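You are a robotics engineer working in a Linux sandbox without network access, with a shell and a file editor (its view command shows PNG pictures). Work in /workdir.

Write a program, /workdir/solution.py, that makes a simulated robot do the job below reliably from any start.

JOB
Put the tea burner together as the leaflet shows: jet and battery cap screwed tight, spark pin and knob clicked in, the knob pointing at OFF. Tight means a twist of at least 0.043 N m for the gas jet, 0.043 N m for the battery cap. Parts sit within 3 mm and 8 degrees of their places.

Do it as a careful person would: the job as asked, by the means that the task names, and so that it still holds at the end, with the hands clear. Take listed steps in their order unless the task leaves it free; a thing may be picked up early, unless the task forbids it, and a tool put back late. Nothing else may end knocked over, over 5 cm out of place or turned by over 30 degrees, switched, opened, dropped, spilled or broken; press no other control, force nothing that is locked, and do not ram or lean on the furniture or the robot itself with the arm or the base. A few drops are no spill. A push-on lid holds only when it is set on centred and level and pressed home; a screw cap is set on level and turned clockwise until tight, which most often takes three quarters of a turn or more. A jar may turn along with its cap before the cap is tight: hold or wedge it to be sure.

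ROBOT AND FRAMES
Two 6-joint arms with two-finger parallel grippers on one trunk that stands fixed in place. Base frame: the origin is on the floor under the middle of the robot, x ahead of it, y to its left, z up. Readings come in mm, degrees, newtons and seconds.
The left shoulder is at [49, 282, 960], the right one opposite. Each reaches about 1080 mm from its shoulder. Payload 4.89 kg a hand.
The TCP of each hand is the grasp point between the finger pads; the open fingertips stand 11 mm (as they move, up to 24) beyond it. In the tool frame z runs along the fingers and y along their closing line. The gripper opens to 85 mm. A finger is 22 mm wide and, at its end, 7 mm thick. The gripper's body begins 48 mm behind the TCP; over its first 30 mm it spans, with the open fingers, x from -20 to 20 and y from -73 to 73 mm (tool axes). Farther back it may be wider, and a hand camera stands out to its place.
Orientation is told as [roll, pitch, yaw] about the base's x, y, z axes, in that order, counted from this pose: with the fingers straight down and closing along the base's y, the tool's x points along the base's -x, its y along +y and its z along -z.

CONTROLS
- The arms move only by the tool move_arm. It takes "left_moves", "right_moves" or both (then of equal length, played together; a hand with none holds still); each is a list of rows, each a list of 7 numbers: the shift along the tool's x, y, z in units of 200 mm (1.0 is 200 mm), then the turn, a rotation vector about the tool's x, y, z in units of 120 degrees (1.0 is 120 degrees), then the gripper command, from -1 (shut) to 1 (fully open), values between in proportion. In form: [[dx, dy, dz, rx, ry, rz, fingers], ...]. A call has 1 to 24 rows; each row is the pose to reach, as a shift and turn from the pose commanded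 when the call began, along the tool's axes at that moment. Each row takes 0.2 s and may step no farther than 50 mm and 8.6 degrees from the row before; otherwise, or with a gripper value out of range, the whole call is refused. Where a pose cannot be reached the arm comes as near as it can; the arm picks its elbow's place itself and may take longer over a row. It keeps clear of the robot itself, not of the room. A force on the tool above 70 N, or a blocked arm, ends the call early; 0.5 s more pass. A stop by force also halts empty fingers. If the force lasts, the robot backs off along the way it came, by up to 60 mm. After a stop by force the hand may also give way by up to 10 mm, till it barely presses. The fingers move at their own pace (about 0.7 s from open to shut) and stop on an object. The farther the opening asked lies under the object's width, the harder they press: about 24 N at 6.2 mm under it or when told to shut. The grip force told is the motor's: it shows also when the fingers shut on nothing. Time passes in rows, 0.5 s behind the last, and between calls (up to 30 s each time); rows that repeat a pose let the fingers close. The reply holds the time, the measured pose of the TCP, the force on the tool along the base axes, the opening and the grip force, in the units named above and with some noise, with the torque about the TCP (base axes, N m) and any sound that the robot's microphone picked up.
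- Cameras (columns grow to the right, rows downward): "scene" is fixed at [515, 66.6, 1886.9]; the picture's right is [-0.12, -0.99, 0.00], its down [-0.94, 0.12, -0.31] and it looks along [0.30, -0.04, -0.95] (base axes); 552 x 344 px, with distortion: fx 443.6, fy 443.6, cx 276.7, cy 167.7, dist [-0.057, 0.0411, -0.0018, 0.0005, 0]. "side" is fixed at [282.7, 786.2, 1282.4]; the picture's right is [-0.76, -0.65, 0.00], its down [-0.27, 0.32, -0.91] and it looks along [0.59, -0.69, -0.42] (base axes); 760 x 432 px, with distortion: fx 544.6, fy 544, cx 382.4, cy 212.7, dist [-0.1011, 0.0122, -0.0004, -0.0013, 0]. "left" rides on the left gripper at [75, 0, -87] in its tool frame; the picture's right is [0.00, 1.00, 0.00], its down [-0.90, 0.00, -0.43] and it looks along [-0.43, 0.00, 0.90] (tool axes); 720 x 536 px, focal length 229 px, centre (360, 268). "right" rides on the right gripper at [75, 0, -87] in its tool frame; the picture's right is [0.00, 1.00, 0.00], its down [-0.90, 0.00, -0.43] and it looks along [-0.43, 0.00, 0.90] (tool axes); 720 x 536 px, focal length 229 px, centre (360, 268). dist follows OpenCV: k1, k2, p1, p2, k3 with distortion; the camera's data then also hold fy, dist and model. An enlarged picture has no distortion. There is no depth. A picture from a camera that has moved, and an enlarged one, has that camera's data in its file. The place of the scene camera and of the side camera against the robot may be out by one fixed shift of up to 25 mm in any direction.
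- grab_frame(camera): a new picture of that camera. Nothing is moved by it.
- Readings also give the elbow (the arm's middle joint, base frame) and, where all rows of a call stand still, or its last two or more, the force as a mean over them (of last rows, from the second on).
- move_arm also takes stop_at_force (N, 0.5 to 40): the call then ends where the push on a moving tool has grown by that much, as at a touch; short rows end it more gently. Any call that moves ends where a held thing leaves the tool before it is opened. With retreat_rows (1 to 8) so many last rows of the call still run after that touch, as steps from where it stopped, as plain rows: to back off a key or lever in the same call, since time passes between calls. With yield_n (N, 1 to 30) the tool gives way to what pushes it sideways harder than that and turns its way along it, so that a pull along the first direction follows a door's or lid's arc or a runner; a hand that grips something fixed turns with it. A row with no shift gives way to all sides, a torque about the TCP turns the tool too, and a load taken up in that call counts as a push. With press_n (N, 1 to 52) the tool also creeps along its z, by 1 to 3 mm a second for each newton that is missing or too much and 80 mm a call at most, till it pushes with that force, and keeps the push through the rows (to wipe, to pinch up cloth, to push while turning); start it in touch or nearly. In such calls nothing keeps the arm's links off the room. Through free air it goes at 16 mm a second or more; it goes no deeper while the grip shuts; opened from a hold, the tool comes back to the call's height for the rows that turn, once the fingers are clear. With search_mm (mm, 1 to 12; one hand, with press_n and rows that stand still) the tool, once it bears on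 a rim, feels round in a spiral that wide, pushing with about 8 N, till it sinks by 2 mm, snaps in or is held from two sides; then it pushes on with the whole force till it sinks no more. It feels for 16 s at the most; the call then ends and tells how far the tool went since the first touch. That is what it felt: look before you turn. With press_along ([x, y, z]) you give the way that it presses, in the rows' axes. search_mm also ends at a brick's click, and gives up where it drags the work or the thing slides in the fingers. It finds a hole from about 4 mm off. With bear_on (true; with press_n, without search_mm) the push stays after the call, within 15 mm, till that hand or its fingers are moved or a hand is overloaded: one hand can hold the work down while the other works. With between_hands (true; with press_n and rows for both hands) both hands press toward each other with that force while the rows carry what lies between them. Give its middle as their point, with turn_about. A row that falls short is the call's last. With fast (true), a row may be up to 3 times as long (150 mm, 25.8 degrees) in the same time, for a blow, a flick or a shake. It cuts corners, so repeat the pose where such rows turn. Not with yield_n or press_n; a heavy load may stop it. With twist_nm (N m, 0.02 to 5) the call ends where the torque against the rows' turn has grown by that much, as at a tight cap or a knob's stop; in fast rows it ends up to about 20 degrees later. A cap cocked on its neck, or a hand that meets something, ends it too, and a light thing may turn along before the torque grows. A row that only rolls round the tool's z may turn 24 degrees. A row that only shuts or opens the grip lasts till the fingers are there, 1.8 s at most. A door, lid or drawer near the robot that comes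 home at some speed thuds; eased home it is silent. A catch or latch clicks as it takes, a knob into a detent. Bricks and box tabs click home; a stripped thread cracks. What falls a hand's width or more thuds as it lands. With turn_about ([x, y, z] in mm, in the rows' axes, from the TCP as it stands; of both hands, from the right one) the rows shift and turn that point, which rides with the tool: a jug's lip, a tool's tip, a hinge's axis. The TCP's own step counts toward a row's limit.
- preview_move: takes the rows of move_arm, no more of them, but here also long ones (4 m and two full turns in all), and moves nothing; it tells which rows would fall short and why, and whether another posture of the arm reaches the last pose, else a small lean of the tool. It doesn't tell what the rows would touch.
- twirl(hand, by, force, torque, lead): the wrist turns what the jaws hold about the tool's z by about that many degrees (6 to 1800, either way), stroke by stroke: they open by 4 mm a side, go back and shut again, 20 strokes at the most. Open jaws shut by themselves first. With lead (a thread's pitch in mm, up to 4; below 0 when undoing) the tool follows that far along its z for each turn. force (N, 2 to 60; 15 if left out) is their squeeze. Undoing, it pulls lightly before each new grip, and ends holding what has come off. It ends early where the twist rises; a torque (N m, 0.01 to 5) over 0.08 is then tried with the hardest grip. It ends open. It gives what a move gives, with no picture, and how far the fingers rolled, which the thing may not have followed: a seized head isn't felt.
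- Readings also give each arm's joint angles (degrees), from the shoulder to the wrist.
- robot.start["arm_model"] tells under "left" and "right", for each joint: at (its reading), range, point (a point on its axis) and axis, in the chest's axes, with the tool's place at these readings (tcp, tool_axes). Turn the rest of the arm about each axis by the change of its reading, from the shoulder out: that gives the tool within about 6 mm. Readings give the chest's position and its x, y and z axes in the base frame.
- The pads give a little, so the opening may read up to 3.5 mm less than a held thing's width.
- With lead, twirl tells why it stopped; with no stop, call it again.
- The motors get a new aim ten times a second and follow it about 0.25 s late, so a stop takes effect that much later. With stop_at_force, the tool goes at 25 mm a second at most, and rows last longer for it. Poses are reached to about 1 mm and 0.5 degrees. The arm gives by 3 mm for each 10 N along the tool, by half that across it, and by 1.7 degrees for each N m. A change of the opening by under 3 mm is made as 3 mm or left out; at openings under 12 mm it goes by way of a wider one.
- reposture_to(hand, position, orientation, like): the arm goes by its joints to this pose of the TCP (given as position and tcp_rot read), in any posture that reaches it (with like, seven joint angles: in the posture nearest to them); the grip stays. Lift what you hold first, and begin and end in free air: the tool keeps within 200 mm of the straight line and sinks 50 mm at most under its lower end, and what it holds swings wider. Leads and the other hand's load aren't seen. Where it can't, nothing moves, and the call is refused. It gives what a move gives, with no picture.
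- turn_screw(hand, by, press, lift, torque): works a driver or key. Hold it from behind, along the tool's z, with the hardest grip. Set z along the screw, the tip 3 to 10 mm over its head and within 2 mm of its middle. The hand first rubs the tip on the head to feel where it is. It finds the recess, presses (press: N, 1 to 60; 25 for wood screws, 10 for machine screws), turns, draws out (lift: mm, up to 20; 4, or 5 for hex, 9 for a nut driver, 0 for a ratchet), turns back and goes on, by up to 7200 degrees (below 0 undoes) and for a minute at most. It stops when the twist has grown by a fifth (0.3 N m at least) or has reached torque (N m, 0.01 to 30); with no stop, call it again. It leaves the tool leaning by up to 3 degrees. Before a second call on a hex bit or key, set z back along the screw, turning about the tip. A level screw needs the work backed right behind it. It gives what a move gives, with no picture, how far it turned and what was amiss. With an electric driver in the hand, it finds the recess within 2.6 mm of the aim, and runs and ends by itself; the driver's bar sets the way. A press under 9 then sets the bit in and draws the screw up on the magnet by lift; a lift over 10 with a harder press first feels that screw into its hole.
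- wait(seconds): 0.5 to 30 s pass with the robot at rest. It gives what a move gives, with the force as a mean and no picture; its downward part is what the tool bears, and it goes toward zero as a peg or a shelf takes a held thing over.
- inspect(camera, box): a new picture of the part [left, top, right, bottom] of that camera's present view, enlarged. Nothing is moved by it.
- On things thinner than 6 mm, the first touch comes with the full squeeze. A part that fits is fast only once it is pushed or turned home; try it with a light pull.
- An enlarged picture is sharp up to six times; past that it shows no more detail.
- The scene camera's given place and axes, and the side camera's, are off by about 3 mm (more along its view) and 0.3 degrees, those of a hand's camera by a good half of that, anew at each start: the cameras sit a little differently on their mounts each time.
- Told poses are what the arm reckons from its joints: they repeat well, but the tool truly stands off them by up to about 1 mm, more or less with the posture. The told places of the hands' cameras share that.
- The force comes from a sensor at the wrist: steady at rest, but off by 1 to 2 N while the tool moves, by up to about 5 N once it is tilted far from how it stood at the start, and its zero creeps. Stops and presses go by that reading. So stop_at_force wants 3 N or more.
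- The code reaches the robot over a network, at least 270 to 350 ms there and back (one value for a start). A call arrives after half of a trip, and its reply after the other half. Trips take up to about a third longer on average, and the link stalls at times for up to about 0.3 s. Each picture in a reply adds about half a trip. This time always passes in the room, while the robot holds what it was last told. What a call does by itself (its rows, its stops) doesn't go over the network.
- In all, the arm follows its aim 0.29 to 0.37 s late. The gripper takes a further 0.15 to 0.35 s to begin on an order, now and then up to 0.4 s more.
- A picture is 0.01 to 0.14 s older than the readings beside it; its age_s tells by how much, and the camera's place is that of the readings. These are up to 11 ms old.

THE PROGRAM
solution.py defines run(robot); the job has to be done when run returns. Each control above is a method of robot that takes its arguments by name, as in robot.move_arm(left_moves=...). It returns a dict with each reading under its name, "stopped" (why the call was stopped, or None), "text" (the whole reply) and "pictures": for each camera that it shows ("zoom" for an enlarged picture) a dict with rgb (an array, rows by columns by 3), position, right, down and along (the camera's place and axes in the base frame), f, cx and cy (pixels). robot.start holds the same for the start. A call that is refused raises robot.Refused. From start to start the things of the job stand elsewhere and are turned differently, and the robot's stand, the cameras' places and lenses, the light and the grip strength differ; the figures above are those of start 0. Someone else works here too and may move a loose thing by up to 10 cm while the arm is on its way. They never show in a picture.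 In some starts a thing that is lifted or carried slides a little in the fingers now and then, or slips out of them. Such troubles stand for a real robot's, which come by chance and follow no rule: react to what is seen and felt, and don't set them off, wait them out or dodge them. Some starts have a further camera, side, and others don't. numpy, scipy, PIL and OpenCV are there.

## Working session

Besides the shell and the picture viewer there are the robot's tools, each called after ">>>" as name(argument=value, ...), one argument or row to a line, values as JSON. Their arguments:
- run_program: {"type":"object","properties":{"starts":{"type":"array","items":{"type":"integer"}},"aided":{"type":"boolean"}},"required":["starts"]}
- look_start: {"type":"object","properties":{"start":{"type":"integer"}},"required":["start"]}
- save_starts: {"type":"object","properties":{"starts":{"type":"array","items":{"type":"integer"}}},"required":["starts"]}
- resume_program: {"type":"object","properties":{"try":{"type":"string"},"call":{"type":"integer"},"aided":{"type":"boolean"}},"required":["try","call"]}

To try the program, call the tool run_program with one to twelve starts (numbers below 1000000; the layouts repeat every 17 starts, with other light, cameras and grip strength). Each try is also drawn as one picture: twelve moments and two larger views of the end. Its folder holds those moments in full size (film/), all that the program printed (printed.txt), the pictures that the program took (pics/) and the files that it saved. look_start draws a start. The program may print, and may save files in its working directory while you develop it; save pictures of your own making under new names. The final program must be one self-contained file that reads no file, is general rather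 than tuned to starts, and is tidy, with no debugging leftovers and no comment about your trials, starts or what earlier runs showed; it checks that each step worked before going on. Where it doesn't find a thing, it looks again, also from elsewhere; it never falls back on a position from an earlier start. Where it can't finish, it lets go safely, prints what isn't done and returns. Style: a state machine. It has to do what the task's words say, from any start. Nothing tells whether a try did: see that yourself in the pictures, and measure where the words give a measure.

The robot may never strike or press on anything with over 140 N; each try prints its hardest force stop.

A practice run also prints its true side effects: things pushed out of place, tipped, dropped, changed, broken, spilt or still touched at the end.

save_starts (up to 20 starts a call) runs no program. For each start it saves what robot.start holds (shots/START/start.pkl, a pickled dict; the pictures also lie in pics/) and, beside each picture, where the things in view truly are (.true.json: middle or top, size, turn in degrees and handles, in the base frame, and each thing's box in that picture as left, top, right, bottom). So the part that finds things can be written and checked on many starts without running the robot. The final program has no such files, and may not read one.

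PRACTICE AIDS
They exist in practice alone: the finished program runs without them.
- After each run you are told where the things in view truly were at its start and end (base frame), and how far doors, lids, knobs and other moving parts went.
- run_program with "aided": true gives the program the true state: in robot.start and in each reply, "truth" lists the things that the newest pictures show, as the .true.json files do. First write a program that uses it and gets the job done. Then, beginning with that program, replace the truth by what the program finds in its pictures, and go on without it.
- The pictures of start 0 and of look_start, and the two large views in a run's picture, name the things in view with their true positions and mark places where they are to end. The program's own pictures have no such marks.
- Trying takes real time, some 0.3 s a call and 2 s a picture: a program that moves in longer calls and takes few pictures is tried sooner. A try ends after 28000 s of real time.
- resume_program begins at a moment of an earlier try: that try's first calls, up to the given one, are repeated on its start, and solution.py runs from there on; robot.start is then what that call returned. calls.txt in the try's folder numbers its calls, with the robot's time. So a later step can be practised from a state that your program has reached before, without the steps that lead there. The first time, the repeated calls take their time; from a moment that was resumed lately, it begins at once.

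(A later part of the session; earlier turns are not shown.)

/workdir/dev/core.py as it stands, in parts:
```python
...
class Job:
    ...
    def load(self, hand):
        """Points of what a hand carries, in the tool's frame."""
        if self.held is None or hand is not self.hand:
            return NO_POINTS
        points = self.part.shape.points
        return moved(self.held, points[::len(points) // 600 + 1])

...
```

>>> run_program(
  starts=[274,275,276,277,278,279,280,281,282,283,284,285],
)

```text
start 274: the program ran to its end; ended at 581 s after 246 calls; force stops 0; side effects: none; picture: runs/047_start274/film.png
truly, at the start (base frame, mm): tea burner body middle [838.0, 50.0, 785.0], turned -90.0 degrees; drip ring middle [1001.0, -291.0, 748.0], turned 156.0 degrees; burner cup middle [902.0, -140.0, 756.0], turned -32.0 degrees; flame ring middle [796.0, -133.0, 748.0], turned -128.0 degrees; burner cap middle [737.0, -301.0, 746.0], turned 66.0 degrees; pan support middle [902.0, 448.0, 772.0], turned -177.0 degrees; tea pan trivet middle [697.0, 433.0, 750.0], turned -171.0 degrees; knob collar middle [1000.0, -119.0, 744.0], turned 45.0 degrees; battery middle [667.0, 80.0, 765.0], turned -176.0 degrees; gas jet middle [667.0, -122.0, 746.0], turned -8.0 degrees; spark pin middle [667.0, 160.0, 745.0], turned 138.0 degrees; gas knob middle [952.0, 211.0, 753.0], turned -92.0 degrees; battery cap middle [885.0, 260.0, 752.0], turned 108.0 degrees; parts block middle [725.0, 230.0, 751.0], turned -90.0 degrees
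truly, at the end (base frame, mm): tea burner body middle [837.0, 50.0, 785.0], turned -90.0 degrees; drip ring middle [859.0, 50.0, 818.0], turned -89.0 degrees; burner cup middle [860.0, 50.0, 830.0], turned -32.0 degrees; flame ring middle [860.0, 50.0, 848.0], turned -83.0 degrees; burner cap middle [860.0, 49.0, 856.0], turned 94.0 degrees; pan support middle [859.0, 50.0, 842.0], turned 90.0 degrees; tea pan trivet middle [858.0, 50.0, 877.0], turned -180.0 degrees; knob collar middle [727.0, -9.0, 814.0], turned 15.0 degrees; battery middle [727.0, 115.0, 807.0], turned 170.0 degrees; gas jet middle [860.0, 50.0, 829.0], turned 150.0 degrees; spark pin middle [896.0, 50.0, 830.0], turned 174.0 degrees; gas knob middle [727.0, -10.0, 832.0], turned -90.0 degrees; battery cap middle [727.0, 115.0, 826.0], turned -129.0 degrees
The tea burner is put together.
144 support: did not go down  / 213 cap: not where had be

start 275: the program ran to its end; ended at 544 s after 247 calls; force stops 0; side effects: none; picture: runs/047_start275/film.png
truly, at the start (base frame, mm): tea burner body middle [892.0, 58.0, 785.0], turned -90.0 degrees; drip ring middle [967.0, -253.0, 748.0], turned -110.0 degrees; burner cup middle [747.0, -209.0, 756.0], turned -82.0 degrees; flame ring middle [766.0, -326.0, 748.0], turned -15.0 degrees; burner cap middle [834.0, -224.0, 746.0], turned -94.0 degrees; pan support middle [998.0, 361.0, 772.0], turned -81.0 degrees; tea pan trivet middle [774.0, 398.0, 750.0], turned -157.0 degrees; knob collar middle [779.0, -460.0, 744.0], turned -38.0 degrees; battery middle [710.0, 172.0, 765.0], turned 14.0 degrees; gas jet middle [738.0, -119.0, 746.0], turned 43.0 degrees; spark pin middle [733.0, 288.0, 745.0], turned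 174.0 degrees; gas knob middle [941.0, 224.0, 753.0], turned 130.0 degrees; battery cap middle [845.0, 229.0, 752.0], turned 16.0 degrees; parts block middle [737.0, 253.0, 751.0], turned -74.0 degrees
truly, at the end (base frame, mm): tea burner body middle [891.0, 59.0, 785.0], turned -90.0 degrees; drip ring middle [913.0, 59.0, 818.0], turned -90.0 degrees; burner cup middle [914.0, 59.0, 830.0], turned -22.0 degrees; flame ring middle [914.0, 59.0, 848.0], turned 0.0 degrees; burner cap middle [914.0, 58.0, 856.0], turned -64.0 degrees; pan support middle [913.0, 59.0, 842.0], turned -90.0 degrees; tea pan trivet middle [914.0, 60.0, 877.0], turned 180.0 degrees; knob collar middle [780.0, -1.0, 814.0], turned -8.0 degrees; battery middle [780.0, 124.0, 807.0], turned 13.0 degrees; gas jet middle [914.0, 59.0, 829.0], turned 60.0 degrees; spark pin middle [950.0, 59.0, 831.0], turned -156.0 degrees; gas knob middle [781.0, -1.0, 832.0], turned -90.0 degrees; battery cap middle [781.0, 124.0, 826.0], turned -150.0 degrees
The tea burner is put together.
75 pin: no grip on is fr

start 276: the program ran to its end; ended at 551 s after 250 calls; force stops 0; side effects: none; picture: runs/047_start276/film.png
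truly, at the start (base frame, mm): tea burner body middle [876.0, -74.0, 785.0], turned -92.0 degrees; drip ring middle [974.0, -521.0, 748.0], turned 70.0 degrees; burner cup middle [956.0, -364.0, 756.0], turned 106.0 degrees; flame ring middle [744.0, -331.0, 748.0], turned 17.0 degrees; burner cap middle [854.0, -265.0, 746.0], turned -88.0 degrees; pan support middle [960.0, 335.0, 772.0], turned 55.0 degrees; tea pan trivet middle [768.0, 324.0, 750.0], turned 173.0 degrees; knob collar middle [714.0, -420.0, 744.0], turned 141.0 degrees; battery middle [744.0, 77.0, 765.0], turned 66.0 degrees; gas jet middle [792.0, -238.0, 746.0], turned -129.0 degrees; spark pin middle [784.0, 131.0, 745.0], turned -113.0 degrees; gas knob middle [1063.0, 151.0, 753.0], turned -48.0 degrees; battery cap middle [924.0, 152.0, 752.0], turned 8.0 degrees; parts block middle [767.0, 167.0, 751.0], turned -99.0 degrees
truly, at the end (base frame, mm): tea burner body middle [876.0, -74.0, 785.0], turned -92.0 degrees; drip ring middle [899.0, -75.0, 818.0], turned -93.0 degrees; burner cup middle [898.0, -75.0, 830.0], turned 119.0 degrees; flame ring middle [899.0, -75.0, 848.0], turned 30.0 degrees; burner cap middle [899.0, -76.0, 856.0], turned -90.0 degrees; pan support middle [899.0, -75.0, 842.0], turned -2.0 degrees; tea pan trivet middle [900.0, -75.0, 877.0], turned 178.0 degrees; knob collar middle [763.0, -130.0, 814.0], turned 169.0 degrees; battery middle [767.0, -5.0, 807.0], turned 109.0 degrees; gas jet middle [898.0, -75.0, 829.0], turned -122.0 degrees; spark pin middle [935.0, -77.0, 831.0], turned -170.0 degrees; gas knob middle [763.0, -130.0, 832.0], turned -94.0 degrees; battery cap middle [768.0, -5.0, 826.0], turned 156.0 degrees
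The tea burner is put together.
71 pin: no grip on is fr / 108 cup: not where had be

start 277: the program ran to its end; ended at 526 s after 254 calls; force stops 0; side effects: none; picture: runs/047_start277/film.png
truly, at the start (base frame, mm): tea burner body middle [888.0, -100.0, 785.0], turned -90.0 degrees; drip ring middle [978.0, -436.0, 748.0], turned -10.0 degrees; burner cup middle [813.0, -498.0, 756.0], turned 117.0 degrees; flame ring middle [942.0, -288.0, 748.0], turned -65.0 degrees; burner cap middle [832.0, -367.0, 746.0], turned 9.0 degrees; pan support middle [1102.0, 149.0, 772.0], turned -127.0 degrees; tea pan trivet middle [851.0, 278.0, 750.0], turned -9.0 degrees; knob collar middle [721.0, -483.0, 744.0], turned 131.0 degrees; battery middle [693.0, -7.0, 765.0], turned -22.0 degrees; gas jet middle [701.0, -249.0, 746.0], turned 133.0 degrees; spark pin middle [780.0, 66.0, 745.0], turned -101.0 degrees; gas knob middle [945.0, 87.0, 753.0], turned 78.0 degrees; battery cap middle [900.0, 152.0, 752.0], turned 69.0 degrees; parts block middle [751.0, 95.0, 751.0], turned -71.0 degrees
truly, at the end (base frame, mm): tea burner body middle [887.0, -100.0, 785.0], turned -90.0 degrees; drip ring middle [909.0, -99.0, 818.0], turned -90.0 degrees; burner cup middle [910.0, -100.0, 830.0], turned 147.0 degrees; flame ring middle [910.0, -100.0, 848.0], turned -96.0 degrees; burner cap middle [910.0, -100.0, 856.0], turned 24.0 degrees; pan support middle [910.0, -100.0, 842.0], turned 180.0 degrees; tea pan trivet middle [911.0, -100.0, 877.0], turned 0.0 degrees; knob collar middle [776.0, -160.0, 814.0], turned 161.0 degrees; battery middle [776.0, -35.0, 807.0], turned -36.0 degrees; gas jet middle [909.0, -100.0, 829.0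], turned -120.0 degrees; spark pin middle [945.0, -100.0, 831.0], turned -168.0 degrees; gas knob middle [776.0, -160.0, 832.0], turned -90.0 degrees; battery cap middle [777.0, -35.0, 826.0], turned -140.0 degrees
The tea burner is put together.
70 pin: no grip on is fr

start 278: the program ran to its end; ended at 504 s after 239 calls; force stops 0; side effects: none; picture: runs/047_start278/film.png
truly, at the start (base frame, mm): tea burner body middle [854.0, -104.0, 785.0], turned -95.0 degrees; drip ring middle [1027.0, -475.0, 748.0], turned 171.0 degrees; burner cup middle [850.0, -304.0, 756.0], turned 41.0 degrees; flame ring middle [719.0, -368.0, 748.0], turned -61.0 degrees; burner cap middle [848.0, -503.0, 746.0], turned -130.0 degrees; pan support middle [915.0, 335.0, 772.0], turned 8.0 degrees; tea pan trivet middle [717.0, 237.0, 750.0], turned 79.0 degrees; knob collar middle [734.0, -281.0, 744.0], turned 85.0 degrees; battery middle [661.0, 39.0, 765.0], turned -6.0 degrees; gas jet middle [649.0, -329.0, 746.0], turned 5.0 degrees; spark pin middle [797.0, 87.0, 745.0], turned -156.0 degrees; gas knob middle [964.0, 87.0, 753.0], turned -65.0 degrees; battery cap middle [877.0, 152.0, 752.0], turned 45.0 degrees; parts block middle [737.0, 113.0, 751.0], turned -119.0 degrees
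truly, at the end (base frame, mm): tea burner body middle [854.0, -104.0, 785.0], turned -95.0 degrees; drip ring middle [876.0, -107.0, 818.0], turned -94.0 degrees; burner cup middle [877.0, -106.0, 830.0], turned 51.0 degrees; flame ring middle [877.0, -107.0, 848.0], turned -51.0 degrees; burner cap middle [877.0, -107.0, 856.0], turned -105.0 degrees; pan support middle [877.0, -106.0, 842.0], turned -4.0 degrees; tea pan trivet middle [877.0, -106.0, 877.0], turned -5.0 degrees; knob collar middle [738.0, -155.0, 814.0], turned 51.0 degrees; battery middle [749.0, -30.0, 807.0], turned -11.0 degrees; gas jet middle [876.0, -106.0, 829.0], turned -155.0 degrees; spark pin middle [912.0, -109.0, 831.0], turned 179.0 degrees; gas knob middle [739.0, -155.0, 832.0], turned -94.0 degrees; battery cap middle [749.0, -30.0, 826.0], turned -169.0 degrees
The tea burner is put together.
58 pin: no grip on is fr

start 279: the program ran to its end; ended at 554 s after 256 calls; force stops 0; side effects: none; picture: runs/047_start279/film.png
truly, at the start (base frame, mm): tea burner body middle [882.0, -7.0, 785.0], turned -91.0 degrees; drip ring middle [1025.0, -364.0, 748.0], turned -176.0 degrees; burner cup middle [821.0, -379.0, 756.0], turned 19.0 degrees; flame ring middle [874.0, -215.0, 748.0], turned -39.0 degrees; burner cap middle [762.0, -279.0, 746.0], turned -86.0 degrees; pan support middle [1012.0, 349.0, 772.0], turned 92.0 degrees; tea pan trivet middle [832.0, 386.0, 750.0], turned 30.0 degrees; knob collar middle [792.0, -525.0, 744.0], turned 171.0 degrees; battery middle [695.0, 29.0, 765.0], turned 83.0 degrees; gas jet middle [762.0, -165.0, 746.0], turned -78.0 degrees; spark pin middle [850.0, 208.0, 745.0], turned -107.0 degrees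; gas knob middle [963.0, 167.0, 753.0], turned 12.0 degrees; battery cap middle [897.0, 185.0, 752.0], turned 112.0 degrees
truly, at the end (base frame, mm): tea burner body middle [881.0, -7.0, 785.0], turned -91.0 degrees; drip ring middle [903.0, -7.0, 818.0], turned -90.0 degrees; burner cup middle [904.0, -8.0, 830.0], turned 48.0 degrees; flame ring middle [904.0, -8.0, 848.0], turned -10.0 degrees; burner cap middle [904.0, -8.0, 856.0], turned -71.0 degrees; pan support middle [904.0, -8.0, 842.0], turned 90.0 degrees; tea pan trivet middle [905.0, -8.0, 877.0], turned 0.0 degrees; knob collar middle [770.0, -67.0, 814.0], turned -159.0 degrees; battery middle [771.0, 59.0, 807.0], turned 82.0 degrees; gas jet middle [904.0, -8.0, 829.0], turned -76.0 degrees; spark pin middle [940.0, -8.0, 830.0], turned -169.0 degrees; gas knob middle [770.0, -66.0, 832.0], turned -89.0 degrees; battery cap middle [771.0, 59.0, 826.0], turned -114.0 degrees
The tea burner is put together.
83 pin: no grip on is fr

start 280: the program ran to its end; ended at 507 s after 237 calls; force stops 0; side effects: none; picture: runs/047_start280/film.png
truly, at the start (base frame, mm): tea burner body middle [855.0, -52.0, 785.0], turned -86.0 degrees; drip ring middle [775.0, -433.0, 748.0], turned 172.0 degrees; burner cup middle [972.0, -324.0, 756.0], turned 150.0 degrees; flame ring middle [921.0, -420.0, 748.0], turned 39.0 degrees; burner cap middle [810.0, -249.0, 746.0], turned -72.0 degrees; pan support middle [1074.0, 327.0, 772.0], turned 179.0 degrees; tea pan trivet middle [807.0, 308.0, 750.0], turned 111.0 degrees; knob collar middle [715.0, -306.0, 744.0], turned -154.0 degrees; battery middle [663.0, -22.0, 765.0], turned 58.0 degrees; gas jet middle [655.0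, -306.0, 746.0], turned 168.0 degrees; spark pin middle [788.0, 123.0, 745.0], turned 142.0 degrees; gas knob middle [1008.0, 140.0, 753.0], turned -58.0 degrees; battery cap middle [866.0, 151.0, 752.0], turned -100.0 degrees; parts block middle [720.0, 140.0, 751.0], turned -94.0 degrees
truly, at the end (base frame, mm): tea burner body middle [854.0, -52.0, 785.0], turned -86.0 degrees; drip ring middle [876.0, -51.0, 818.0], turned -86.0 degrees; burner cup middle [877.0, -51.0, 830.0], turned 169.0 degrees; flame ring middle [877.0, -51.0, 848.0], turned 74.0 degrees; burner cap middle [877.0, -51.0, 856.0], turned -53.0 degrees; pan support middle [877.0, -51.0, 842.0], turned -176.0 degrees; tea pan trivet middle [878.0, -51.0, 877.0], turned 94.0 degrees; knob collar middle [748.0, -119.0, 814.0], turned -135.0 degrees; battery middle [740.0, 5.0, 807.0], turned 61.0 degrees; gas jet middle [877.0, -51.0, 829.0], turned -116.0 degrees; spark pin middle [913.0, -48.0, 830.0], turned -148.0 degrees; gas knob middle [748.0, -120.0, 832.0], turned -86.0 degrees; battery cap middle [740.0, 5.0, 826.0], turned 56.0 degrees
The tea burner is put together.

start 281: the program ran to its end; ended at 606 s after 274 calls; force stops 0; side effects: none; picture: runs/047_start281/film.png
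truly, at the start (base frame, mm): tea burner body middle [862.0, -16.0, 785.0], turned -96.0 degrees; drip ring middle [975.0, -369.0, 748.0], turned -179.0 degrees; burner cup middle [975.0, -208.0, 756.0], turned 102.0 degrees; flame ring middle [644.0, -270.0, 748.0], turned 116.0 degrees; burner cap middle [805.0, -270.0, 746.0], turned 33.0 degrees; pan support middle [924.0, 433.0, 772.0], turned 141.0 degrees; tea pan trivet middle [706.0, 344.0, 750.0], turned 67.0 degrees; knob collar middle [817.0, -491.0, 744.0], turned -38.0 degrees; battery middle [648.0, 117.0, 765.0], turned -122.0 degrees; gas jet middle [716.0, -261.0, 746.0], turned 21.0 degrees; spark pin middle [747.0, 176.0, 745.0], turned -108.0 degrees; gas knob middle [874.0, 173.0, 753.0], turned 174.0 degrees; battery cap middle [848.0, 246.0, 752.0], turned -142.0 degrees; parts block middle [685.0, 193.0, 751.0], turned -83.0 degrees
truly, at the end (base frame, mm): tea burner body middle [863.0, -16.0, 785.0], turned -96.0 degrees; drip ring middle [885.0, -19.0, 818.0], turned -96.0 degrees; burner cup middle [885.0, -18.0, 830.0], turned 111.0 degrees; flame ring middle [886.0, -18.0, 848.0], turned 139.0 degrees; burner cap middle [886.0, -18.0, 856.0], turned 57.0 degrees; pan support middle [885.0, -18.0, 842.0], turned 174.0 degrees; tea pan trivet middle [884.0, -19.0, 877.0], turned 84.0 degrees; knob collar middle [746.0, -64.0, 814.0], turned 1.0 degrees; battery middle [759.0, 60.0, 807.0], turned -128.0 degrees; gas jet middle [885.0, -18.0, 829.0], turned 114.0 degrees; spark pin middle [921.0, -22.0, 831.0], turned -172.0 degrees; gas knob middle [746.0, -64.0, 832.0], turned -96.0 degrees; battery cap middle [760.0, 60.0, 826.0], turned 3.0 degrees
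The tea burner is put together.
11 jet: not where had be / 27 jet: did not go down  / 33 jet: did not go down  / 40 jet: did not go down

start 282: the program ran to its end; ended at 499 s after 222 calls; force stops 0; side effects: none; picture: runs/047_start282/film.png
truly, at the start (base frame, mm): tea burner body middle [841.0, -125.0, 785.0], turned -93.0 degrees; drip ring middle [896.0, -484.0, 748.0], turned -5.0 degrees; burner cup middle [956.0, -309.0, 756.0], turned 138.0 degrees; flame ring middle [677.0, -314.0, 748.0], turned 142.0 degrees; burner cap middle [770.0, -377.0, 746.0], turned 159.0 degrees; pan support middle [885.0, 232.0, 772.0], turned -155.0 degrees; tea pan trivet middle [655.0, 231.0, 750.0], turned -67.0 degrees; knob collar middle [756.0, -512.0, 744.0], turned -156.0 degrees; battery middle [642.0, 13.0, 765.0], turned -60.0 degrees; gas jet middle [647.0, -213.0, 746.0], turned 151.0 degrees; spark pin middle [694.0, 134.0, 745.0], turned 23.0 degrees; gas knob middle [950.0, 66.0, 753.0], turned -33.0 degrees; battery cap middle [886.0, 75.0, 752.0], turned 148.0 degrees; parts block middle [702.0, 91.0, 751.0], turned -96.0 degrees
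truly, at the end (base frame, mm): tea burner body middle [841.0, -125.0, 785.0], turned -93.0 degrees; drip ring middle [863.0, -126.0, 818.0], turned -94.0 degrees; burner cup middle [863.0, -127.0, 830.0], turned 104.0 degrees; flame ring middle [863.0, -127.0, 848.0], turned 154.0 degrees; burner cap middle [863.0, -127.0, 856.0], turned 170.0 degrees; pan support middle [863.0, -127.0, 842.0], turned 176.0 degrees; tea pan trivet middle [864.0, -127.0, 877.0], turned 176.0 degrees; knob collar middle [726.0, -179.0, 814.0], turned -128.0 degrees; battery middle [734.0, -53.0, 807.0], turned -79.0 degrees; gas jet middle [863.0, -127.0, 829.0], turned -48.0 degrees; spark pin middle [899.0, -129.0, 830.0], turned -115.0 degrees; gas knob middle [727.0, -179.0, 832.0], turned -94.0 degrees; battery cap middle [735.0, -54.0, 826.0], turned -65.0 degrees
The tea burner is put together.

start 283: the program ran to its end; ended at 331 s after 119 calls; force stops 0; side effects: none; picture: runs/047_start283/film.png
truly, at the start (base frame, mm): tea burner body middle [845.0, -99.0, 785.0], turned -87.0 degrees; drip ring middle [901.0, -468.0, 748.0], turned 85.0 degrees; burner cup middle [746.0, -293.0, 756.0], turned -15.0 degrees; flame ring middle [725.0, -478.0, 748.0], turned -28.0 degrees; burner cap middle [885.0, -307.0, 746.0], turned -88.0 degrees; pan support middle [863.0, 255.0, 772.0], turned 3.0 degrees; tea pan trivet middle [682.0, 225.0, 750.0], turned -123.0 degrees; knob collar middle [709.0, -571.0, 744.0], turned -168.0 degrees; battery middle [712.0, 110.0, 765.0], turned -10.0 degrees; gas jet middle [754.0, -379.0, 746.0], turned 147.0 degrees; spark pin middle [737.0, 111.0, 745.0], turned 75.0 degrees; gas knob middle [1049.0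, 66.0, 753.0], turned -161.0 degrees; battery cap middle [822.0, 108.0, 752.0], turned -134.0 degrees; parts block middle [705.0, 78.0, 751.0], turned -93.0 degrees
truly, at the end (base frame, mm): tea burner body middle [845.0, -99.0, 785.0], turned -87.0 degrees; drip ring middle [867.0, -98.0, 818.0], turned -87.0 degrees; burner cup middle [746.0, -293.0, 756.0], turned -15.0 degrees; flame ring middle [725.0, -478.0, 748.0], turned -28.0 degrees; burner cap middle [885.0, -307.0, 746.0], turned -88.0 degrees; pan support middle [863.0, 255.0, 772.0], turned 3.0 degrees; tea pan trivet middle [682.0, 225.0, 750.0], turned -123.0 degrees; knob collar middle [709.0, -571.0, 744.0], turned -168.0 degrees; battery middle [672.0, 144.0, 765.0], turned -10.0 degrees; gas jet middle [867.0, -98.0, 829.0], turned -42.0 degrees; spark pin middle [737.0, 111.0, 745.0], turned 75.0 degrees; gas knob middle [1029.0, 74.0, 753.0], turned -161.0 degrees; battery cap middle [822.0, 108.0, 752.0], turned -134.0 degrees
Stopped at the spark pin: it had to be gripped anew. Not done: spark pin, burner cup, flame ring, burner cap, pan support, trivet, knob collar, gas knob, battery, battery cap.
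63 pin: no grip on is fr / 66 pin: no grip on is fr / 75 pin: no grip on is fr / 79 pin: no grip on is fr / 83 pin: no grip on is fr / 89 pin: no grip on is fr / 99 pin: no grip on is fr / 109 pin: no grip on is fr

start 284: the program ran to its end; ended at 504 s after 232 calls; force stops 0; side effects: none; picture: runs/047_start284/film.png
truly, at the start (base frame, mm): tea burner body middle [857.0, -69.0, 785.0], turned -94.0 degrees; drip ring middle [870.0, -437.0, 748.0], turned -43.0 degrees; burner cup middle [947.0, -272.0, 756.0], turned -141.0 degrees; flame ring middle [791.0, -262.0, 748.0], turned -178.0 degrees; burner cap middle [697.0, -300.0, 746.0], turned -59.0 degrees; pan support middle [976.0, 346.0, 772.0], turned 126.0 degrees; tea pan trivet middle [780.0, 354.0, 750.0], turned 108.0 degrees; knob collar middle [698.0, -430.0, 744.0], turned 77.0 degrees; battery middle [676.0, -27.0, 765.0], turned -93.0 degrees; gas jet middle [660.0, -228.0, 746.0], turned -51.0 degrees; spark pin middle [768.0, 189.0, 745.0], turned 81.0 degrees; gas knob middle [968.0, 153.0, 753.0], turned -2.0 degrees; battery cap middle [905.0, 117.0, 752.0], turned 34.0 degrees; parts block middle [725.0, 130.0, 751.0], turned -90.0 degrees
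truly, at the end (base frame, mm): tea burner body middle [857.0, -69.0, 785.0], turned -94.0 degrees; drip ring middle [879.0, -71.0, 818.0], turned -94.0 degrees; burner cup middle [880.0, -71.0, 830.0], turned -130.0 degrees; flame ring middle [879.0, -71.0, 848.0], turned -167.0 degrees; burner cap middle [880.0, -72.0, 856.0], turned -48.0 degrees; pan support middle [881.0, -71.0, 842.0], turned 176.0 degrees; tea pan trivet middle [881.0, -71.0, 877.0], turned 86.0 degrees; knob collar middle [742.0, -121.0, 814.0], turned 103.0 degrees; battery middle [752.0, 3.0, 807.0], turned -82.0 degrees; gas jet middle [880.0, -70.0, 829.0], turned 71.0 degrees; spark pin middle [916.0, -73.0, 831.0], turned 167.0 degrees; gas knob middle [743.0, -121.0, 832.0], turned -93.0 degrees; battery cap middle [751.0, 3.0, 826.0], turned 179.0 degrees
The tea burner is put together.
61 ring: not where had be

start 285: the program ran to its end; ended at 543 s after 236 calls; force stops 0; side effects: none; picture: runs/047_start285/film.png
truly, at the start (base frame, mm): tea burner body middle [858.0, -20.0, 785.0], turned -93.0 degrees; drip ring middle [1041.0, -381.0, 748.0], turned 166.0 degrees; burner cup middle [783.0, -239.0, 756.0], turned -155.0 degrees; flame ring middle [786.0, -347.0, 748.0], turned 13.0 degrees; burner cap middle [893.0, -203.0, 746.0], turned 95.0 degrees; pan support middle [874.0, 352.0, 772.0], turned 166.0 degrees; tea pan trivet middle [688.0, 341.0, 750.0], turned 81.0 degrees; knob collar middle [863.0, -466.0, 744.0], turned -69.0 degrees; battery middle [654.0, 105.0, 765.0], turned -110.0 degrees; gas jet middle [676.0, -2.0, 746.0], turned 124.0 degrees; spark pin middle [765.0, 195.0, 774.0], turned -86.0 degrees; gas knob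 middle [982.0, 202.0, 753.0], turned -80.0 degrees; battery cap middle [850.0, 170.0, 752.0], turned -29.0 degrees; parts block middle [740.0, 193.0, 751.0], turned -86.0 degrees
truly, at the end (base frame, mm): tea burner body middle [858.0, -21.0, 785.0], turned -93.0 degrees; drip ring middle [880.0, -22.0, 818.0], turned -92.0 degrees; burner cup middle [881.0, -21.0, 830.0], turned -127.0 degrees; flame ring middle [881.0, -21.0, 848.0], turned 40.0 degrees; burner cap middle [882.0, -21.0, 856.0], turned 47.0 degrees; pan support middle [880.0, -21.0, 842.0], turned 177.0 degrees; tea pan trivet middle [881.0, -21.0, 877.0], turned 88.0 degrees; knob collar middle [745.0, -75.0, 814.0], turned -41.0 degrees; battery middle [751.0, 50.0, 807.0], turned -116.0 degrees; gas jet middle [881.0, -22.0, 829.0], turned -123.0 degrees; spark pin middle [917.0, -23.0, 830.0], turned -93.0 degrees; gas knob middle [745.0, -75.0, 832.0], turned -93.0 degrees; battery cap middle [751.0, 50.0, 826.0], turned 119.0 degrees
The tea burner is put together.
8 jet: the table was no
```

```bash
cd /workdir/dev; python lg.py 047_start283 62 125 | cut -c1-210 | head -60; echo; python lg.py 047_start281 17 60 | cut -c1-230 | head -50
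```

```text
63 PLAN gas knob 17.10 left VIA w 38 54 pick [1045.2 70.5 765.5 y 148.3 t 140.0] spare 9 roll 17 place [1025.3 78.7 765.5 y 148.3 t 140.0] spare 30 roll 18
63 SETBACK spark pin no grip on it is free -> approach
65 SEEN gas knob [1050.2 66.7 739.2 y -70.6 t 0.0] 0.69 moved [-1.1 -0.1 0.0] turn [0.0 0.0 -8.8]
65 SETBACK spark pin it lay otherwise than it had seemed -> choose
66 PLAN gas knob 16.90 left VIA w 38 54 pick [1043.8 69.7 765.5 y 154.4 t 140.0] spare 11 roll 12 place [1023.9 78.0 765.5 y 154.4 t 140.0] spare 33 roll 12
66 SETBACK spark pin no grip on it is free -> approach
68 SEEN gas knob [1050.3 67.1 739.2 y -70.6 t 0.0] 0.70 moved [0.1 0.4 0.0] turn [0.0 0.0 -0.0]
73 LOWERED True height -0.09 off [-0.4 0.0]
75 SETBACK spark pin it had to be gripped anew -> choose
75 SETBACK spark pin no grip on it is free -> survey
79 SURVEY body [867.0 -100.0] gas jet [867.0 -98.0] drip ring [867.0 -98.0] pan support [865.0 256.0] trivet [683.0 225.0] block [706.0 74.0] burner cup [747.0 -294.0] flame ring [727.0 -480.0] burner cap [886.
79 SETBACK spark pin no grip on it is free -> survey
83 SURVEY body [867.0 -100.0] gas jet [867.0 -98.0] drip ring [867.0 -98.0] pan support [864.0 256.0] trivet [683.0 225.0] block [706.0 75.0] burner cup [747.0 -294.0] flame ring [726.0 -480.0] burner cap [886.
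83 SETBACK spark pin no grip on it is free -> survey
87 SURVEY body [868.0 -100.0] gas jet [867.0 -98.0] drip ring [867.0 -98.0] pan support [864.0 256.0] trivet [683.0 225.0] block [707.0 76.0] burner cup [748.0 -294.0] flame ring [727.0 -480.0] burner cap [887.
89 PLAN battery -11.80 left VIA w 14.20 30.20 pick [713.0 108.0 805.6 y 165.0 t 180.0] spare 199 roll 0 place [681.2 124.8 805.6 y 165.0 t 180.0] spare 235 roll 0
89 SETBACK spark pin no grip on it is free -> approach
91 SEEN battery [712.0 110.9 739.2 y 0.0 t 0.0] 0.82 moved [-1.1 2.9 0.0] turn [0.0 0.0 0.0]
91 NEIGHBOUR spark pin [718.0 116.4 744.2 y -15.1 t 90.0] 0.88 moved [-1.1 0.1 0.0] turn [0.0 0.0 0.1]
91 NEIGHBOUR block [705.7 78.4 739.2 y -3.3 t 0.0] 0.90 moved [-0.9 2.8 0.0] turn [0.0 0.0 -0.1]
96 LOWERED True height -0.10 off [0.6 -0.1]
98 SETBACK spark pin it had to be gripped anew -> choose
99 PLAN battery 6.00 left VIA w 14.20 30.20 pick [681.2 124.8 805.6 y 165.0 t 180.0] spare 235 roll 0 place [672.9 144.7 805.6 y 165.0 t 180.0] spare 251 roll 2
99 SETBACK spark pin no grip on it is free -> approach
101 SEEN battery [681.2 124.1 739.2 y -15.0 t 0.0] 0.83 moved [0.0 -0.6 0.0] turn [0.0 0.0 -0.0]
101 NEIGHBOUR block [706.1 78.5 739.2 y -3.2 t 0.0] 0.79 moved [0.4 0.1 0.0] turn [0.0 0.0 0.1]
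106 LOWERED True height -0.31 off [0.0 0.2]
108 SETBACK spark pin it had to be gripped anew -> choose
109 PLAN block -10.10 left VIA w 50 66 pick [686.1 79.6 773.0 y 176.8 t 180.0] spare 214 roll -14 place [665.7 50.0 773.0 y 176.8 t 180.0] spare 217 roll -17
109 SETBACK spark pin no grip on it is free -> approach
111 SEEN block [706.1 78.3 739.2 y -3.2 t 0.0] 0.85 moved [-0.0 -0.2 0.0] turn [0.0 0.0 -0.0]
111 NEIGHBOUR spark pin [718.4 116.3 744.2 y -15.1 t 90.0] 0.69 moved [0.3 -0.1 0.0] turn [-0.0 0.0 0.1]
116 LOWERED True height 0.10 off [0.0 0.0]
118 SETBACK spark pin it had to be gripped anew -> choose

17 PLAN gas jet 8.10 right final w 14.20 30.20 pick [715.5 -312.9 767.7 y 157.0 t 168.0] spare 306 roll 21 place [881.9 -21.7 850.7 y -96.2 t 168.0] spare 30 roll -68
19 SEEN gas jet [719.4 -312.6 739.5 y 69.3 t 0.0] 0.79 moved [0.4 1.8 0.0] turn [0.0 0.0 62.3]
23 HELD gas jet [881.2 -19.9 839.6 y -6.1 t 2.2] 0.96 moved [-0.5 -2.5 -0.6] turn [-0.3 2.0 -0.1]
24 WIDE body [884.2 -19.4 739.8 y -6.2 t 0.0] 0.58 moved [1.9 -1.5 0.3] turn [0.0 0.0 0.0]
24 MATE body [884.5 -19.2 739.4 y -6.3 t 0.0] 0.73 moved [0.3 0.2 -0.1] turn [0.0 0.0 -0.1]
26 LOWERED True height 8.19 off [0.3 -0.3]
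27 > r 3 {press_n: 8 search_mm: 4 } [883.5 -22.3 857.7] [-1.9 -12.6 84.0] F [-0.9 -0.8 2.0] T [0.05 0.01 0.02] w 14.00 28.80 went: [-0.1 -1.1 -2.0] | stopped in row 3 : it sank and bears again or is held from two sides; the comman
27 SEARCHED height 5.89 off [-0.0 -1.2]
27 SETBACK gas jet it did not go down to its seat -> carry
29 HELD gas jet [884.9 -20.0 839.4 y -6.2 t 1.8] 0.95 moved [0.1 -1.0 -0.2] turn [-1.6 -0.9 0.3]
30 WIDE body [884.6 -19.5 739.7 y -6.2 t 0.0] 0.58 moved [0.2 -0.3 0.2] turn [0.0 0.0 0.1]
30 MATE body [884.8 -19.4 739.4 y -6.2 t 0.0] 0.72 moved [0.1 0.1 -0.1] turn [0.0 0.0 -0.0]
32 LOWERED True height 7.80 off [-0.3 0.2]
33 > r 3 {press_n: 8 search_mm: 4 } [883.9 -22.2 857.7] [-0.8 -13.8 83.7] F [-1.2 -0.6 1.0] T [0.06 -0.06 0.02] w 14.00 28.90 went: [0.1 -1.2 -1.9] | stopped in row 3 : it sank and bears again or is held from two sides; the comman
33 SEARCHED height 5.69 off [-0.4 -1.3]
33 SETBACK gas jet it did not go down to its seat -> aim
34 PLAN gas jet 8.20 right final w 14.20 30.20 pick [717.9 -311.6 769.0 y 159.2 t 165.9] spare 309 roll 20 place [884.2 -21.0 852.0 y -96.3 t 165.9] spare 35 roll -68
36 HELD gas jet [885.0 -20.2 839.6 y -6.3 t 1.6] 0.96 moved [0.1 -0.9 -0.2] turn [-1.2 -0.9 -0.1]
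37 WIDE body [884.7 -19.3 739.7 y -6.2 t 0.0] 0.55 moved [-0.0 0.0 0.2] turn [0.0 0.0 0.0]
37 MATE body [884.9 -19.2 739.4 y -6.2 t 0.0] 0.72 moved [0.2 0.2 -0.1] turn [0.0 0.0 0.0]
39 LOWERED True height 7.62 off [0.8 0.0]
40 > r 3 {press_n: 8 search_mm: 4 } [884.7 -21.4 857.7] [0.1 -15.2 83.5] F [-1.5 -0.3 0.8] T [0.0 -0.07 -0.01] w 14.00 29.20 went: [-0.7 -0.9 -2.1] | stopped in row 3 : it sank and bears again or is held from two sides; the comman
40 SEARCHED height 5.52 off [0.0 -0.7]
40 SETBACK gas jet it did not go down to its seat -> put_down
41 PLAN gas jet 0.80 right VIA w 14.20 30.20 pick [718.0 -312.1 769.2 y 159.1 t 164.9] spare 315 roll 19 place [718.5 -360.0 769.2 y 179.8 t 164.9] spare 330 roll -6
44 LOWERED True height 3.72 off [-0.3 0.2]
46 SETBACK gas jet it had to be gripped anew -> choose
47 PLAN gas jet 8.20 right final w 14.20 30.20 pick [716.2 -360.0 767.7 y 180.0 t 168.0] spare 320 roll -6 place [884.5 -23.0 850.7 y -96.2 t 168.0] spare 28 roll -69
49 SEEN gas jet [721.2 -360.3 739.5 y -30.4 t 0.0] 0.81 moved [1.2 -0.3 0.0] turn [0.0 0.0 59.6]
53 HELD gas jet [884.9 -19.5 841.0 y -6.2 t 1.7] 0.95 moved [0.0 -0.7 0.3] turn [1.5 -0.6 0.1]
54 WIDE body [884.9 -19.1 739.8 y -6.1 t 0.0] 0.57 moved [-0.0 0.1 0.3] turn [0.0 0.0 0.0]
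54 MATE body [885.1 -18.8 739.4 y -6.2 t 0.0] 0.73 moved [0.2 0.3 -0.1] turn [0.0 0.0 -0.1]
56 LOWERED True height 3.88 off [-0.2 -0.3]
56 SWEEP -10 130
57 STROKE False angle 129.91 turned 129.91 height 3.67
```

```bash
cd /workdir/dev; grep -E "SURVEY|spark pin \[" ../runs/047_start283/log.txt | sed -E 's/.*(SURVEY).*(spark pin \[[^]]*\]).*/\1 \2/' | cut -c1-160; grep -n "SURVEY" ../runs/047_start283/log.txt | cut -c1-20; grep SURVEY ../runs/047_start283/log.txt | head -2 | cut -c200-520; ls ../runs/047_start283/survey*; cat p7_survey.py
```

```text
  4   4.0     spark pin [0.09, 0.05, 0.04]
  4   4.0     spark pin [0.09, 0.05, 0.04, 0.0]
  4   4.0     spark pin [0.09, 0.05, 0.04, 0.0]
SURVEY spark pin [1112.0, 64.0]
  8  23.5     spark pin [0.32, 0.07, 0.05, 0.0, 0.0]
SURVEY spark pin [1105.0, 24.0]
 79 210.1     spark pin [0.31, 0.05, 0.05, 0.02, 0.01]
SURVEY spark pin [1106.0, 24.0]
 83 231.2     spark pin [0.3, 0.21, 0.05, 0.05, 0.0]
SURVEY spark pin [1104.0, 24.0]
 87 249.4     spark pin [0.3, 0.2, 0.04, 0.01, 0.0]
 87 249.4     spark pin [0.41, 0.3, 0.01]
SURVEY spark pin [719.0, 116.0]
 91 275.2 NEIGHBOUR spark pin [718.0 116.4 744.2 | yaw -15.1 tilt 90.0] 0.88 moved [-1.1, 0.1, 0.0] turn [0.0, 0.0, 0.1]
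111 312.2 NEIGHBOUR spark pin [718.4 116.3 744.2 | yaw -15.1 tilt 90.0] 0.69 moved [0.3, -0.1, 0.0] turn [-0.0, 0.0, 0.1]
25:  4   4.0 SURVEY 
47:  8  23.5 SURVEY 
188: 79 210.1 SURVEY
208: 83 231.2 SURVEY
231: 87 249.4 SURVEY
collar [710.0, -574.0] gas knob [1050.0, 67.0] battery cap [821.0, 104.0] gas jet [755.0, -381.0] block [706.0, 74.0] spark pin [1112.0, 64.0]
886.0, -307.0] gas knob [1051.0, 67.0] battery cap [823.0, 106.0] gas jet [756.0, -381.0] spark pin [1105.0, 24.0] battery [713.0, 110.0]
../runs/047_start283/survey_004.jpg
../runs/047_start283/survey_008.jpg
../runs/047_start283/survey_079.jpg
../runs/047_start283/survey_083.jpg
../runs/047_start283/survey_087.jpg
# ---------------------------------------------------------------- finding things on the table

PAINTED = 0.2


def ramp(value, none, full):
    return np.clip((value - none) / (full - none), 0, 1)


def table_colour(view, table):
    """The colour of the table in a picture from high over it."""
    pixels = view.project(lattice(620, 1100, -500, 500, table, table, 10))[0]
    columns, rows = pixels[view.inside(pixels)].astype(int).T
    return np.median(view.rgb[rows, columns], 0).astype(np.float32)


def paint_maps(view, colour):
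    """For each paint, how much each pixel looks like it; colours are judged against the table's."""
    smooth = cv2.GaussianBlur(view.rgb.astype(np.float32), (0, 0), 0.6)
    light, green, blue = np.moveaxis(np.log((smooth + 8) / (colour + 8)), 2, 0)
    red = light - green
    yellow = green - blue - 0.2 * red
    return {
        TABLE: ramp(np.abs(red), 0.26, 0.14) * ramp(np.abs(yellow), 0.16, 0.08) * ramp(light, -1.2, -0.8),
        BLACK: ramp(light, -0.45, -0.8) * ramp(np.abs(yellow), 0.3, 0.2),
        GREY: ramp(red, -0.15, -0.3) * ramp(np.abs(yellow), 0.25, 0.12) * ramp(light, -1.1, -0.7),
        YELLOW: ramp(yellow, 0.1, 0.22),
        RED: ramp(red, 0.18, 0.35) * ramp(yellow, 0.2, 0.05),
        BLUE: ramp(yellow, -0.12, -0.3) * ramp(red, 0.2, 0.0)}


def painted(view, paints, shape, pose):
    """How many of a shape's points show their paint in a picture, and how many are in sight."""
    points = moved(pose, shape.points)
    seen = view.shows(points, points)
    columns, rows = np.rint(view.project(points[seen])[0]).astype(int).T
    return sum(paints[paint][rows, columns][shape.paint[seen] == paint].sum() for paint in set(shape.paint)), seen.sum()


class Chart:
    """A picture of the table laid out on the floor plan, without what has been accounted for."""

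    CELL, CORNER, SIZE, BORDER = 2.0, np.array([540.0, -720.0]), (350, 700), 110

    def __init__(self, view, table):
        self.view, self.table = view, table
        self.colour = table_colour(view, table)
        self.paints = paint_maps(view, self.colour)
        self.open = np.ones((view.height, view.width), np.float32)
        self.layers = {}
        self.cover(view.fingers, 9)

    def cover(self, cloud, margin=2):
        """Takes a thing's picture out of the search."""
        pixels, depth = self.view.project(cloud)
        columns, rows = np.rint(pixels[self.view.inside(pixels) & (depth > 1)]).astype(int).T
        mask = np.ones_like(self.open)
        mask[rows, columns] = 0
        self.open = self.open * cv2.erode(mask, np.ones((2 * margin - 1,) * 2, np.uint8))
        self.layers = {}

    def layer(self, paint, height):
        """The paint (or, for None, what is in sight at all) along the rays through a level plane."""
        if (paint, height) not in self.layers:
            corners = np.array([[0, 0], [0, 1], [1, 0], [1, 1]], np.float32) * 50 + 150
            places = self.CORNER + (corners - self.BORDER) * self.CELL
            local = (np.column_stack([places, np.full(4, self.table + height)]) - self.view.eye) @ self.view.axes.T
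            pixels = self.view.centre + self.view.focal * local[:, :2] / local[:, 2:]
            warp = cv2.getPerspectiveTransform(corners[:, ::-1].copy(), pixels.astype(np.float32))
            picture = self.open if paint is None else self.paints[paint] * self.open
            size = [int(n) for n in np.add(self.SIZE, 2 * self.BORDER)[::-1]]
            flags = cv2.INTER_LINEAR | cv2.WARP_INVERSE_MAP
            self.layers[paint, height] = cv2.warpPerspective(picture, warp, size, flags=flags)
        return self.layers[paint, height]

    def window(self, layer, offset=(0, 0)):
        i, j = np.rint(np.divide(offset, self.CELL)).astype(int) + self.BORDER
        return layer[i:i + self.SIZE[0], j:j + self.SIZE[1]]

    def match(self, stencil, yaw):
        """For each cell, how well the stencil's paint lies there with bare table on all sides."""
        inner, paint, sides, top = stencil
        score = sum(self.window(self.layer(paint, 3 * round(z / 3)), (x, y)) for x, y, z in moved(turn(z=yaw), inner))
        bare, seen = (np.maximum(self.layer(kind, 0), self.layer(kind, top)) for kind in (TABLE, None))
        for side in sides:
            offsets = moved(turn(z=yaw), side)[:, :2]
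            found, possible = (1 + sum(self.window(layer, at) for at in offsets) for layer in (bare, seen))
            score *= found / possible
        return score / len(inner)

    def likeness(self, shape, pose, past):
        """How far the picture bears out a shape's paints, less for one that is mostly hidden; and how well it shows."""
        views = [self.view.toward(pose, clouds) for clouds in ((), past)]
        (_, facing), (borne, seen) = (painted(view, self.paints, shape, pose) for view in views)
        whole = max(facing, 0.3 * len(shape.points))
        return borne / (0.7 * seen + 0.3 * whole), (seen / whole) ** 2


def stencil_of(shape):
    """Points inside a resting shape, the paint that it shows from above, points round it, and its height."""
    cell, margin = Chart.CELL, 6
    corner = shape.points[:, :2].min(0) - margin * cell
    cells = tuple(np.rint((shape.points[:, :2] - corner) / cell).astype(int).T)
    size = np.max(cells, 1) + margin + 1
    low, high, top = np.full(size, np.inf), np.full(size, -np.inf), np.full(size, -np.inf)
    np.maximum.at(top, cells, shape.points[:, 2])
    main = np.bincount(shape.paint[shape.points[:, 2] > top[cells] - 0.5]).argmax()
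    np.minimum.at(low, cells, np.where(shape.paint == main, shape.points[:, 2], 1e3))
    np.maximum.at(high, cells, np.where(shape.paint == main, shape.points[:, 2], -1e3))
    solid = np.isfinite(low).astype(np.uint8)
    depth, gap = (cv2.distanceTransform(mask, cv2.DIST_L2, 3) for mask in (solid, 1 - solid))
    inner, outer = np.argwhere((depth > 1.2) & (high >= low)), np.argwhere((gap > 1.2) & (gap < 3.2))
    inner, outer = (np.random.default_rng(0).permutation(found)[:count] for found, count in ((inner, 70), (outer, 56)))
    heights = 0.25 * low[tuple(inner.T)] + 0.75 * high[tuple(inner.T)]
    outer = outer[np.argsort((np.arctan2(*((outer - size / 2) / size).T) + np.pi / 4) % (2 * np.pi))]
    sides = np.array_split(np.pad(corner + outer * cell, ((0, 0), (0, 1))), 4)
    return np.column_stack([corner + inner * cell, heights]), main, sides, round(high.max())


def breadth(shape):
    return float(np.ptp(shape.points[:, :2], axis=0).max())


def is_round(points):
    """Whether these points look about as wide from every side."""
    widths = np.ptp(points[::5] @ circle(1, 0, 0.3).T, axis=0)
    return widths.max() < 1.2 * widths.min()


def settle(view, name, pose, reach, past, trust_turn=False):
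    """Fits a resting thing to a picture, trying each turn of it that looks much alike from above."""
    shape, views = SHAPES[name], [view.toward(pose, past)]
    symmetry = PARTS[name].symmetry if name in PARTS else (0,)
    standing, sliding = abs(pose[2, 2]) > 0.7, motions_of(x=reach, y=reach)
    if standing and symmetry == ROUND:
        return fit_shape(views, shape, pose, sliding, 2)
    if trust_turn:
        trials = [pose]
    elif standing and is_round(shape.points):
        trials = [pose @ turn(z=a) for a in range(0, 360 // len(symmetry), 20)]
    else:
        trials = [turned_about(pose, moved(pose, shape.points.mean(0)), turn(z=a)) for a in BOTH_WAYS]
    motions = np.vstack([sliding, motions_of(pose if standing else np.eye(4), c=4 if trust_turn else 12)])
    return max((fit_shape(views, shape, trial, motions, 3) for trial in trials), key=lambda fit: fit[1])


class Survey:
    """What pictures from high over the table show on it."""

    def __init__(self, views, table, earlier):
        self.charts = [Chart(view, table) for view in views]
        self.table, self.earlier = table, earlier
        self.poses, self.clouds = {}, []

    def accept(self, name, pose):
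        self.poses[name] = pose
        self.clouds.append(moved(pose, SHAPES[name].points))
        for chart in self.charts:
            chart.cover(self.clouds[-1])

    def guesses(self, shape, rest):
        """The places where the colours best suit a shape that rests in this way."""
        resting = shape.at(rest)
        stencil = stencil_of(resting)
        yaws = [0] if is_round(resting.points) and shape is not BODY else range(0, 180, 10)
        scores = np.array([[chart.match(stencil, yaw) for chart in self.charts] for yaw in yaws])
        scores = scores.max(1) + 0.3 * scores.min(1)
        enough, apart = max(0.15, 0.55 * scores.max()), int(breadth(resting) / 2 / Chart.CELL) + 5
        for _ in range(3):
            k, i, j = np.unravel_index(scores.argmax(), scores.shape)
            if scores[k, i, j] > enough:
                place = Chart.CORNER + Chart.CELL * np.array([i, j])
                yield float(scores[k, i, j]), shift(*place, self.table) @ turn(z=yaws[k]) @ rest
            scores[:, max(i - apart, 0):i + apart, max(j - apart, 0):j + apart] = 0

    def likeliest(self, name):
        """A thing's likeliest pose, after its score by colours and edges."""
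        shape, found = SHAPES[name], [(0.0, None)]
        guesses = list(self.guesses(shape, PARTS[name].rest if name in PARTS else np.eye(4)))
        if name == 'spark pin' and 'block' in self.poses:
            guesses.append((0.8, self.poses['block'] @ PIN_IN_BLOCK))
        if name in self.earlier:
            guesses.append((0.8, self.earlier[name]))
        for match, pose in guesses:
            chart = max(self.charts, key=lambda chart: chart.likeness(shape, pose, self.clouds)[0])
            pose, edges = settle(chart.view, name, pose, 5 + breadth(shape) / 30, self.clouds)
            likeness, sight = np.transpose([chart.likeness(shape, pose, self.clouds) for chart in self.charts])
            found.append((match * edges * (likeness @ sight) / (sight.sum() + 1e-6), pose))
        debug.say('   ', name, sorted([round(float(f[0]), 2) for f in found[1:]])[::-1]) #DBG
        return max(found, key=lambda entry: entry[0])

    def find(self, names):
        """Accounts for the things, the large and the plain to see first."""
        names = sorted(names, key=lambda name: -breadth(SHAPES[name]))
        for enough in (0.3, 0.17, 0.07):
            for name in names:
                if name not in self.poses:
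                    score, pose = self.likeliest(name)
                    if score > enough:
                        self.accept(name, pose)


class Ground:
    """The table top as a survey shows it: spots well inside it, and what is neither table nor a thing of the job."""

    TALL = 320.0

    def __init__(self, survey):
        self.table = survey.table
        bare, seen = (np.max([chart.window(chart.layer(paint, 0)) for chart in survey.charts], 0) > 0.5
                      for paint in (TABLE, None))
        brush = np.ones((9, 9), np.uint8)
        patches = cv2.morphologyEx(np.uint8(bare), cv2.MORPH_OPEN, np.ones((21, 21), np.uint8))
        top = np.zeros_like(patches)
        if patches.any():
            cv2.fillConvexPoly(top, cv2.convexHull(cv2.findNonZero(patches)), 1)
        inland = cv2.distanceTransform(np.pad(top, 1), cv2.DIST_L2, 5)[1:-1, 1:-1] * Chart.CELL
        unknown = cv2.morphologyEx(np.uint8(seen & ~bare), cv2.MORPH_OPEN, brush)
        self.foreign = np.pad(cv2.dilate(unknown | 1 - top, brush), 1, constant_values=1)
        self.spots = Chart.CORNER + 10 * Chart.CELL * np.argwhere((inland > 70)[::10, ::10])
        clutter = Chart.CORNER + Chart.CELL * np.argwhere(unknown & (inland > 12))
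        self.clutter = np.column_stack([clutter, np.full(len(clutter), self.table + self.TALL)])

    def foreign_in(self, view):
        """The pixels of a picture that look at something foreign."""
        pixels = np.stack(np.meshgrid(np.arange(view.width), np.arange(view.height)), -1)
        rays = np.pad((pixels - view.centre) / view.focal, ((0, 0), (0, 0), (0, 1)), constant_values=1) @ view.axes
        places = view.eye[:2] + rays[..., :2] * (self.table - view.eye[2]) / np.minimum(rays[..., 2:], -1e-3)
        cells = np.clip((places - Chart.CORNER) / Chart.CELL + 1.5, 0, np.add(Chart.SIZE, 1)).astype(int)
        return self.foreign[cells[..., 0], cells[..., 1]] > 0
```

```bash
cd /workdir/dev; python - <<'P'
import cv2,pickle,numpy as np
R='../runs/047_start283/'
ims=[]
for n in (3,7,78,86):
    try: r=pickle.load(open(R+'view_%03d.pkl'%n,'rb'))
    except Exception as e: print(n,e); continue
    im=cv2.imdecode(r['picture']['rgb'],1)[::-1,::-1,::-1]; print(n,r['hand'],im.shape,r['camera'][:3,3].round())
    ims.append(cv2.resize(im,(900,670)))
cv2.imwrite('/tmp/m.png',np.hstack([ims[0],ims[1]]))
P
ls ../runs/047_start283/view_0[078]*; sed -n 1,50p ../runs/047_start283/log.txt | grep -v ">" | cut -c1-90 | sed -n 4,48p
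```

```text
3 left (536, 720, 3) [ 691.  251. 1237.]
7 left (536, 720, 3) [ 691.  131. 1237.]
78 left (536, 720, 3) [ 614.  250. 1238.]
86 left (536, 720, 3) [ 690.  130. 1236.]
../runs/047_start283/view_003.pkl
../runs/047_start283/view_004.pkl
../runs/047_start283/view_007.pkl
../runs/047_start283/view_008.pkl
../runs/047_start283/view_078.pkl
../runs/047_start283/view_079.pkl
../runs/047_start283/view_082.pkl
../runs/047_start283/view_083.pkl
../runs/047_start283/view_086.pkl
../runs/047_start283/view_087.pkl
  4   4.0     body [0.43]
  4   4.0     pan support [0.34]
  4   4.0     drip ring [0.53]
  4   4.0     trivet [0.37]
  4   4.0     block [0.28, 0.03]
  4   4.0     burner cup [0.34]
  4   4.0     flame ring [0.6]
  4   4.0     burner cap [0.66, 0.09, 0.05]
  4   4.0     knob collar [0.57]
  4   4.0     gas knob [0.31, 0.16]
  4   4.0     battery cap [0.46]
  4   4.0     gas jet [0.45]
  4   4.0     battery [0.02, 0.01]
  4   4.0     spark pin [0.09, 0.05, 0.04]
  4   4.0     block [0.28]
  4   4.0     battery [0.01, 0.0, 0.0]
  4   4.0     spark pin [0.09, 0.05, 0.04, 0.0]
  4   4.0     battery [0.01, 0.0, 0.0]
  4   4.0     spark pin [0.09, 0.05, 0.04, 0.0]
  4   4.0 SURVEY body [867.0, -101.0] pan support [864.0, 256.0] drip ring [903.0, -470.0]
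  4   4.0 == survey
  8  23.5     body [0.65, 0.42]
  8  23.5     pan support [0.42, 0.32]
  8  23.5     drip ring [0.44, 0.38]
  8  23.5     trivet [0.36, 0.32]
  8  23.5     block [0.46, 0.33, 0.02]
  8  23.5     burner cup [0.39, 0.29, 0.01, 0.0]
  8  23.5     flame ring [0.51, 0.44]
  8  23.5     burner cap [0.79, 0.51, 0.08]
  8  23.5     knob collar [0.0]
  8  23.5     gas knob [0.33, 0.23, 0.16]
  8  23.5     battery cap [0.54, 0.34, 0.01]
  8  23.5     gas jet [0.46, 0.37]
  8  23.5     battery [0.11, 0.05]
  8  23.5     spark pin [0.32, 0.07, 0.05, 0.0, 0.0]
  8  23.5     knob collar [0.0]
  8  23.5     battery [0.11, 0.05]
  8  23.5     knob collar [0.0]
  8  23.5     battery [0.11, 0.05]
  8  23.5 SURVEY body [868.0, -100.0] pan support [864.0, 255.0] drip ring [904.0, -470.0]
  8  23.5 == feel_table
```

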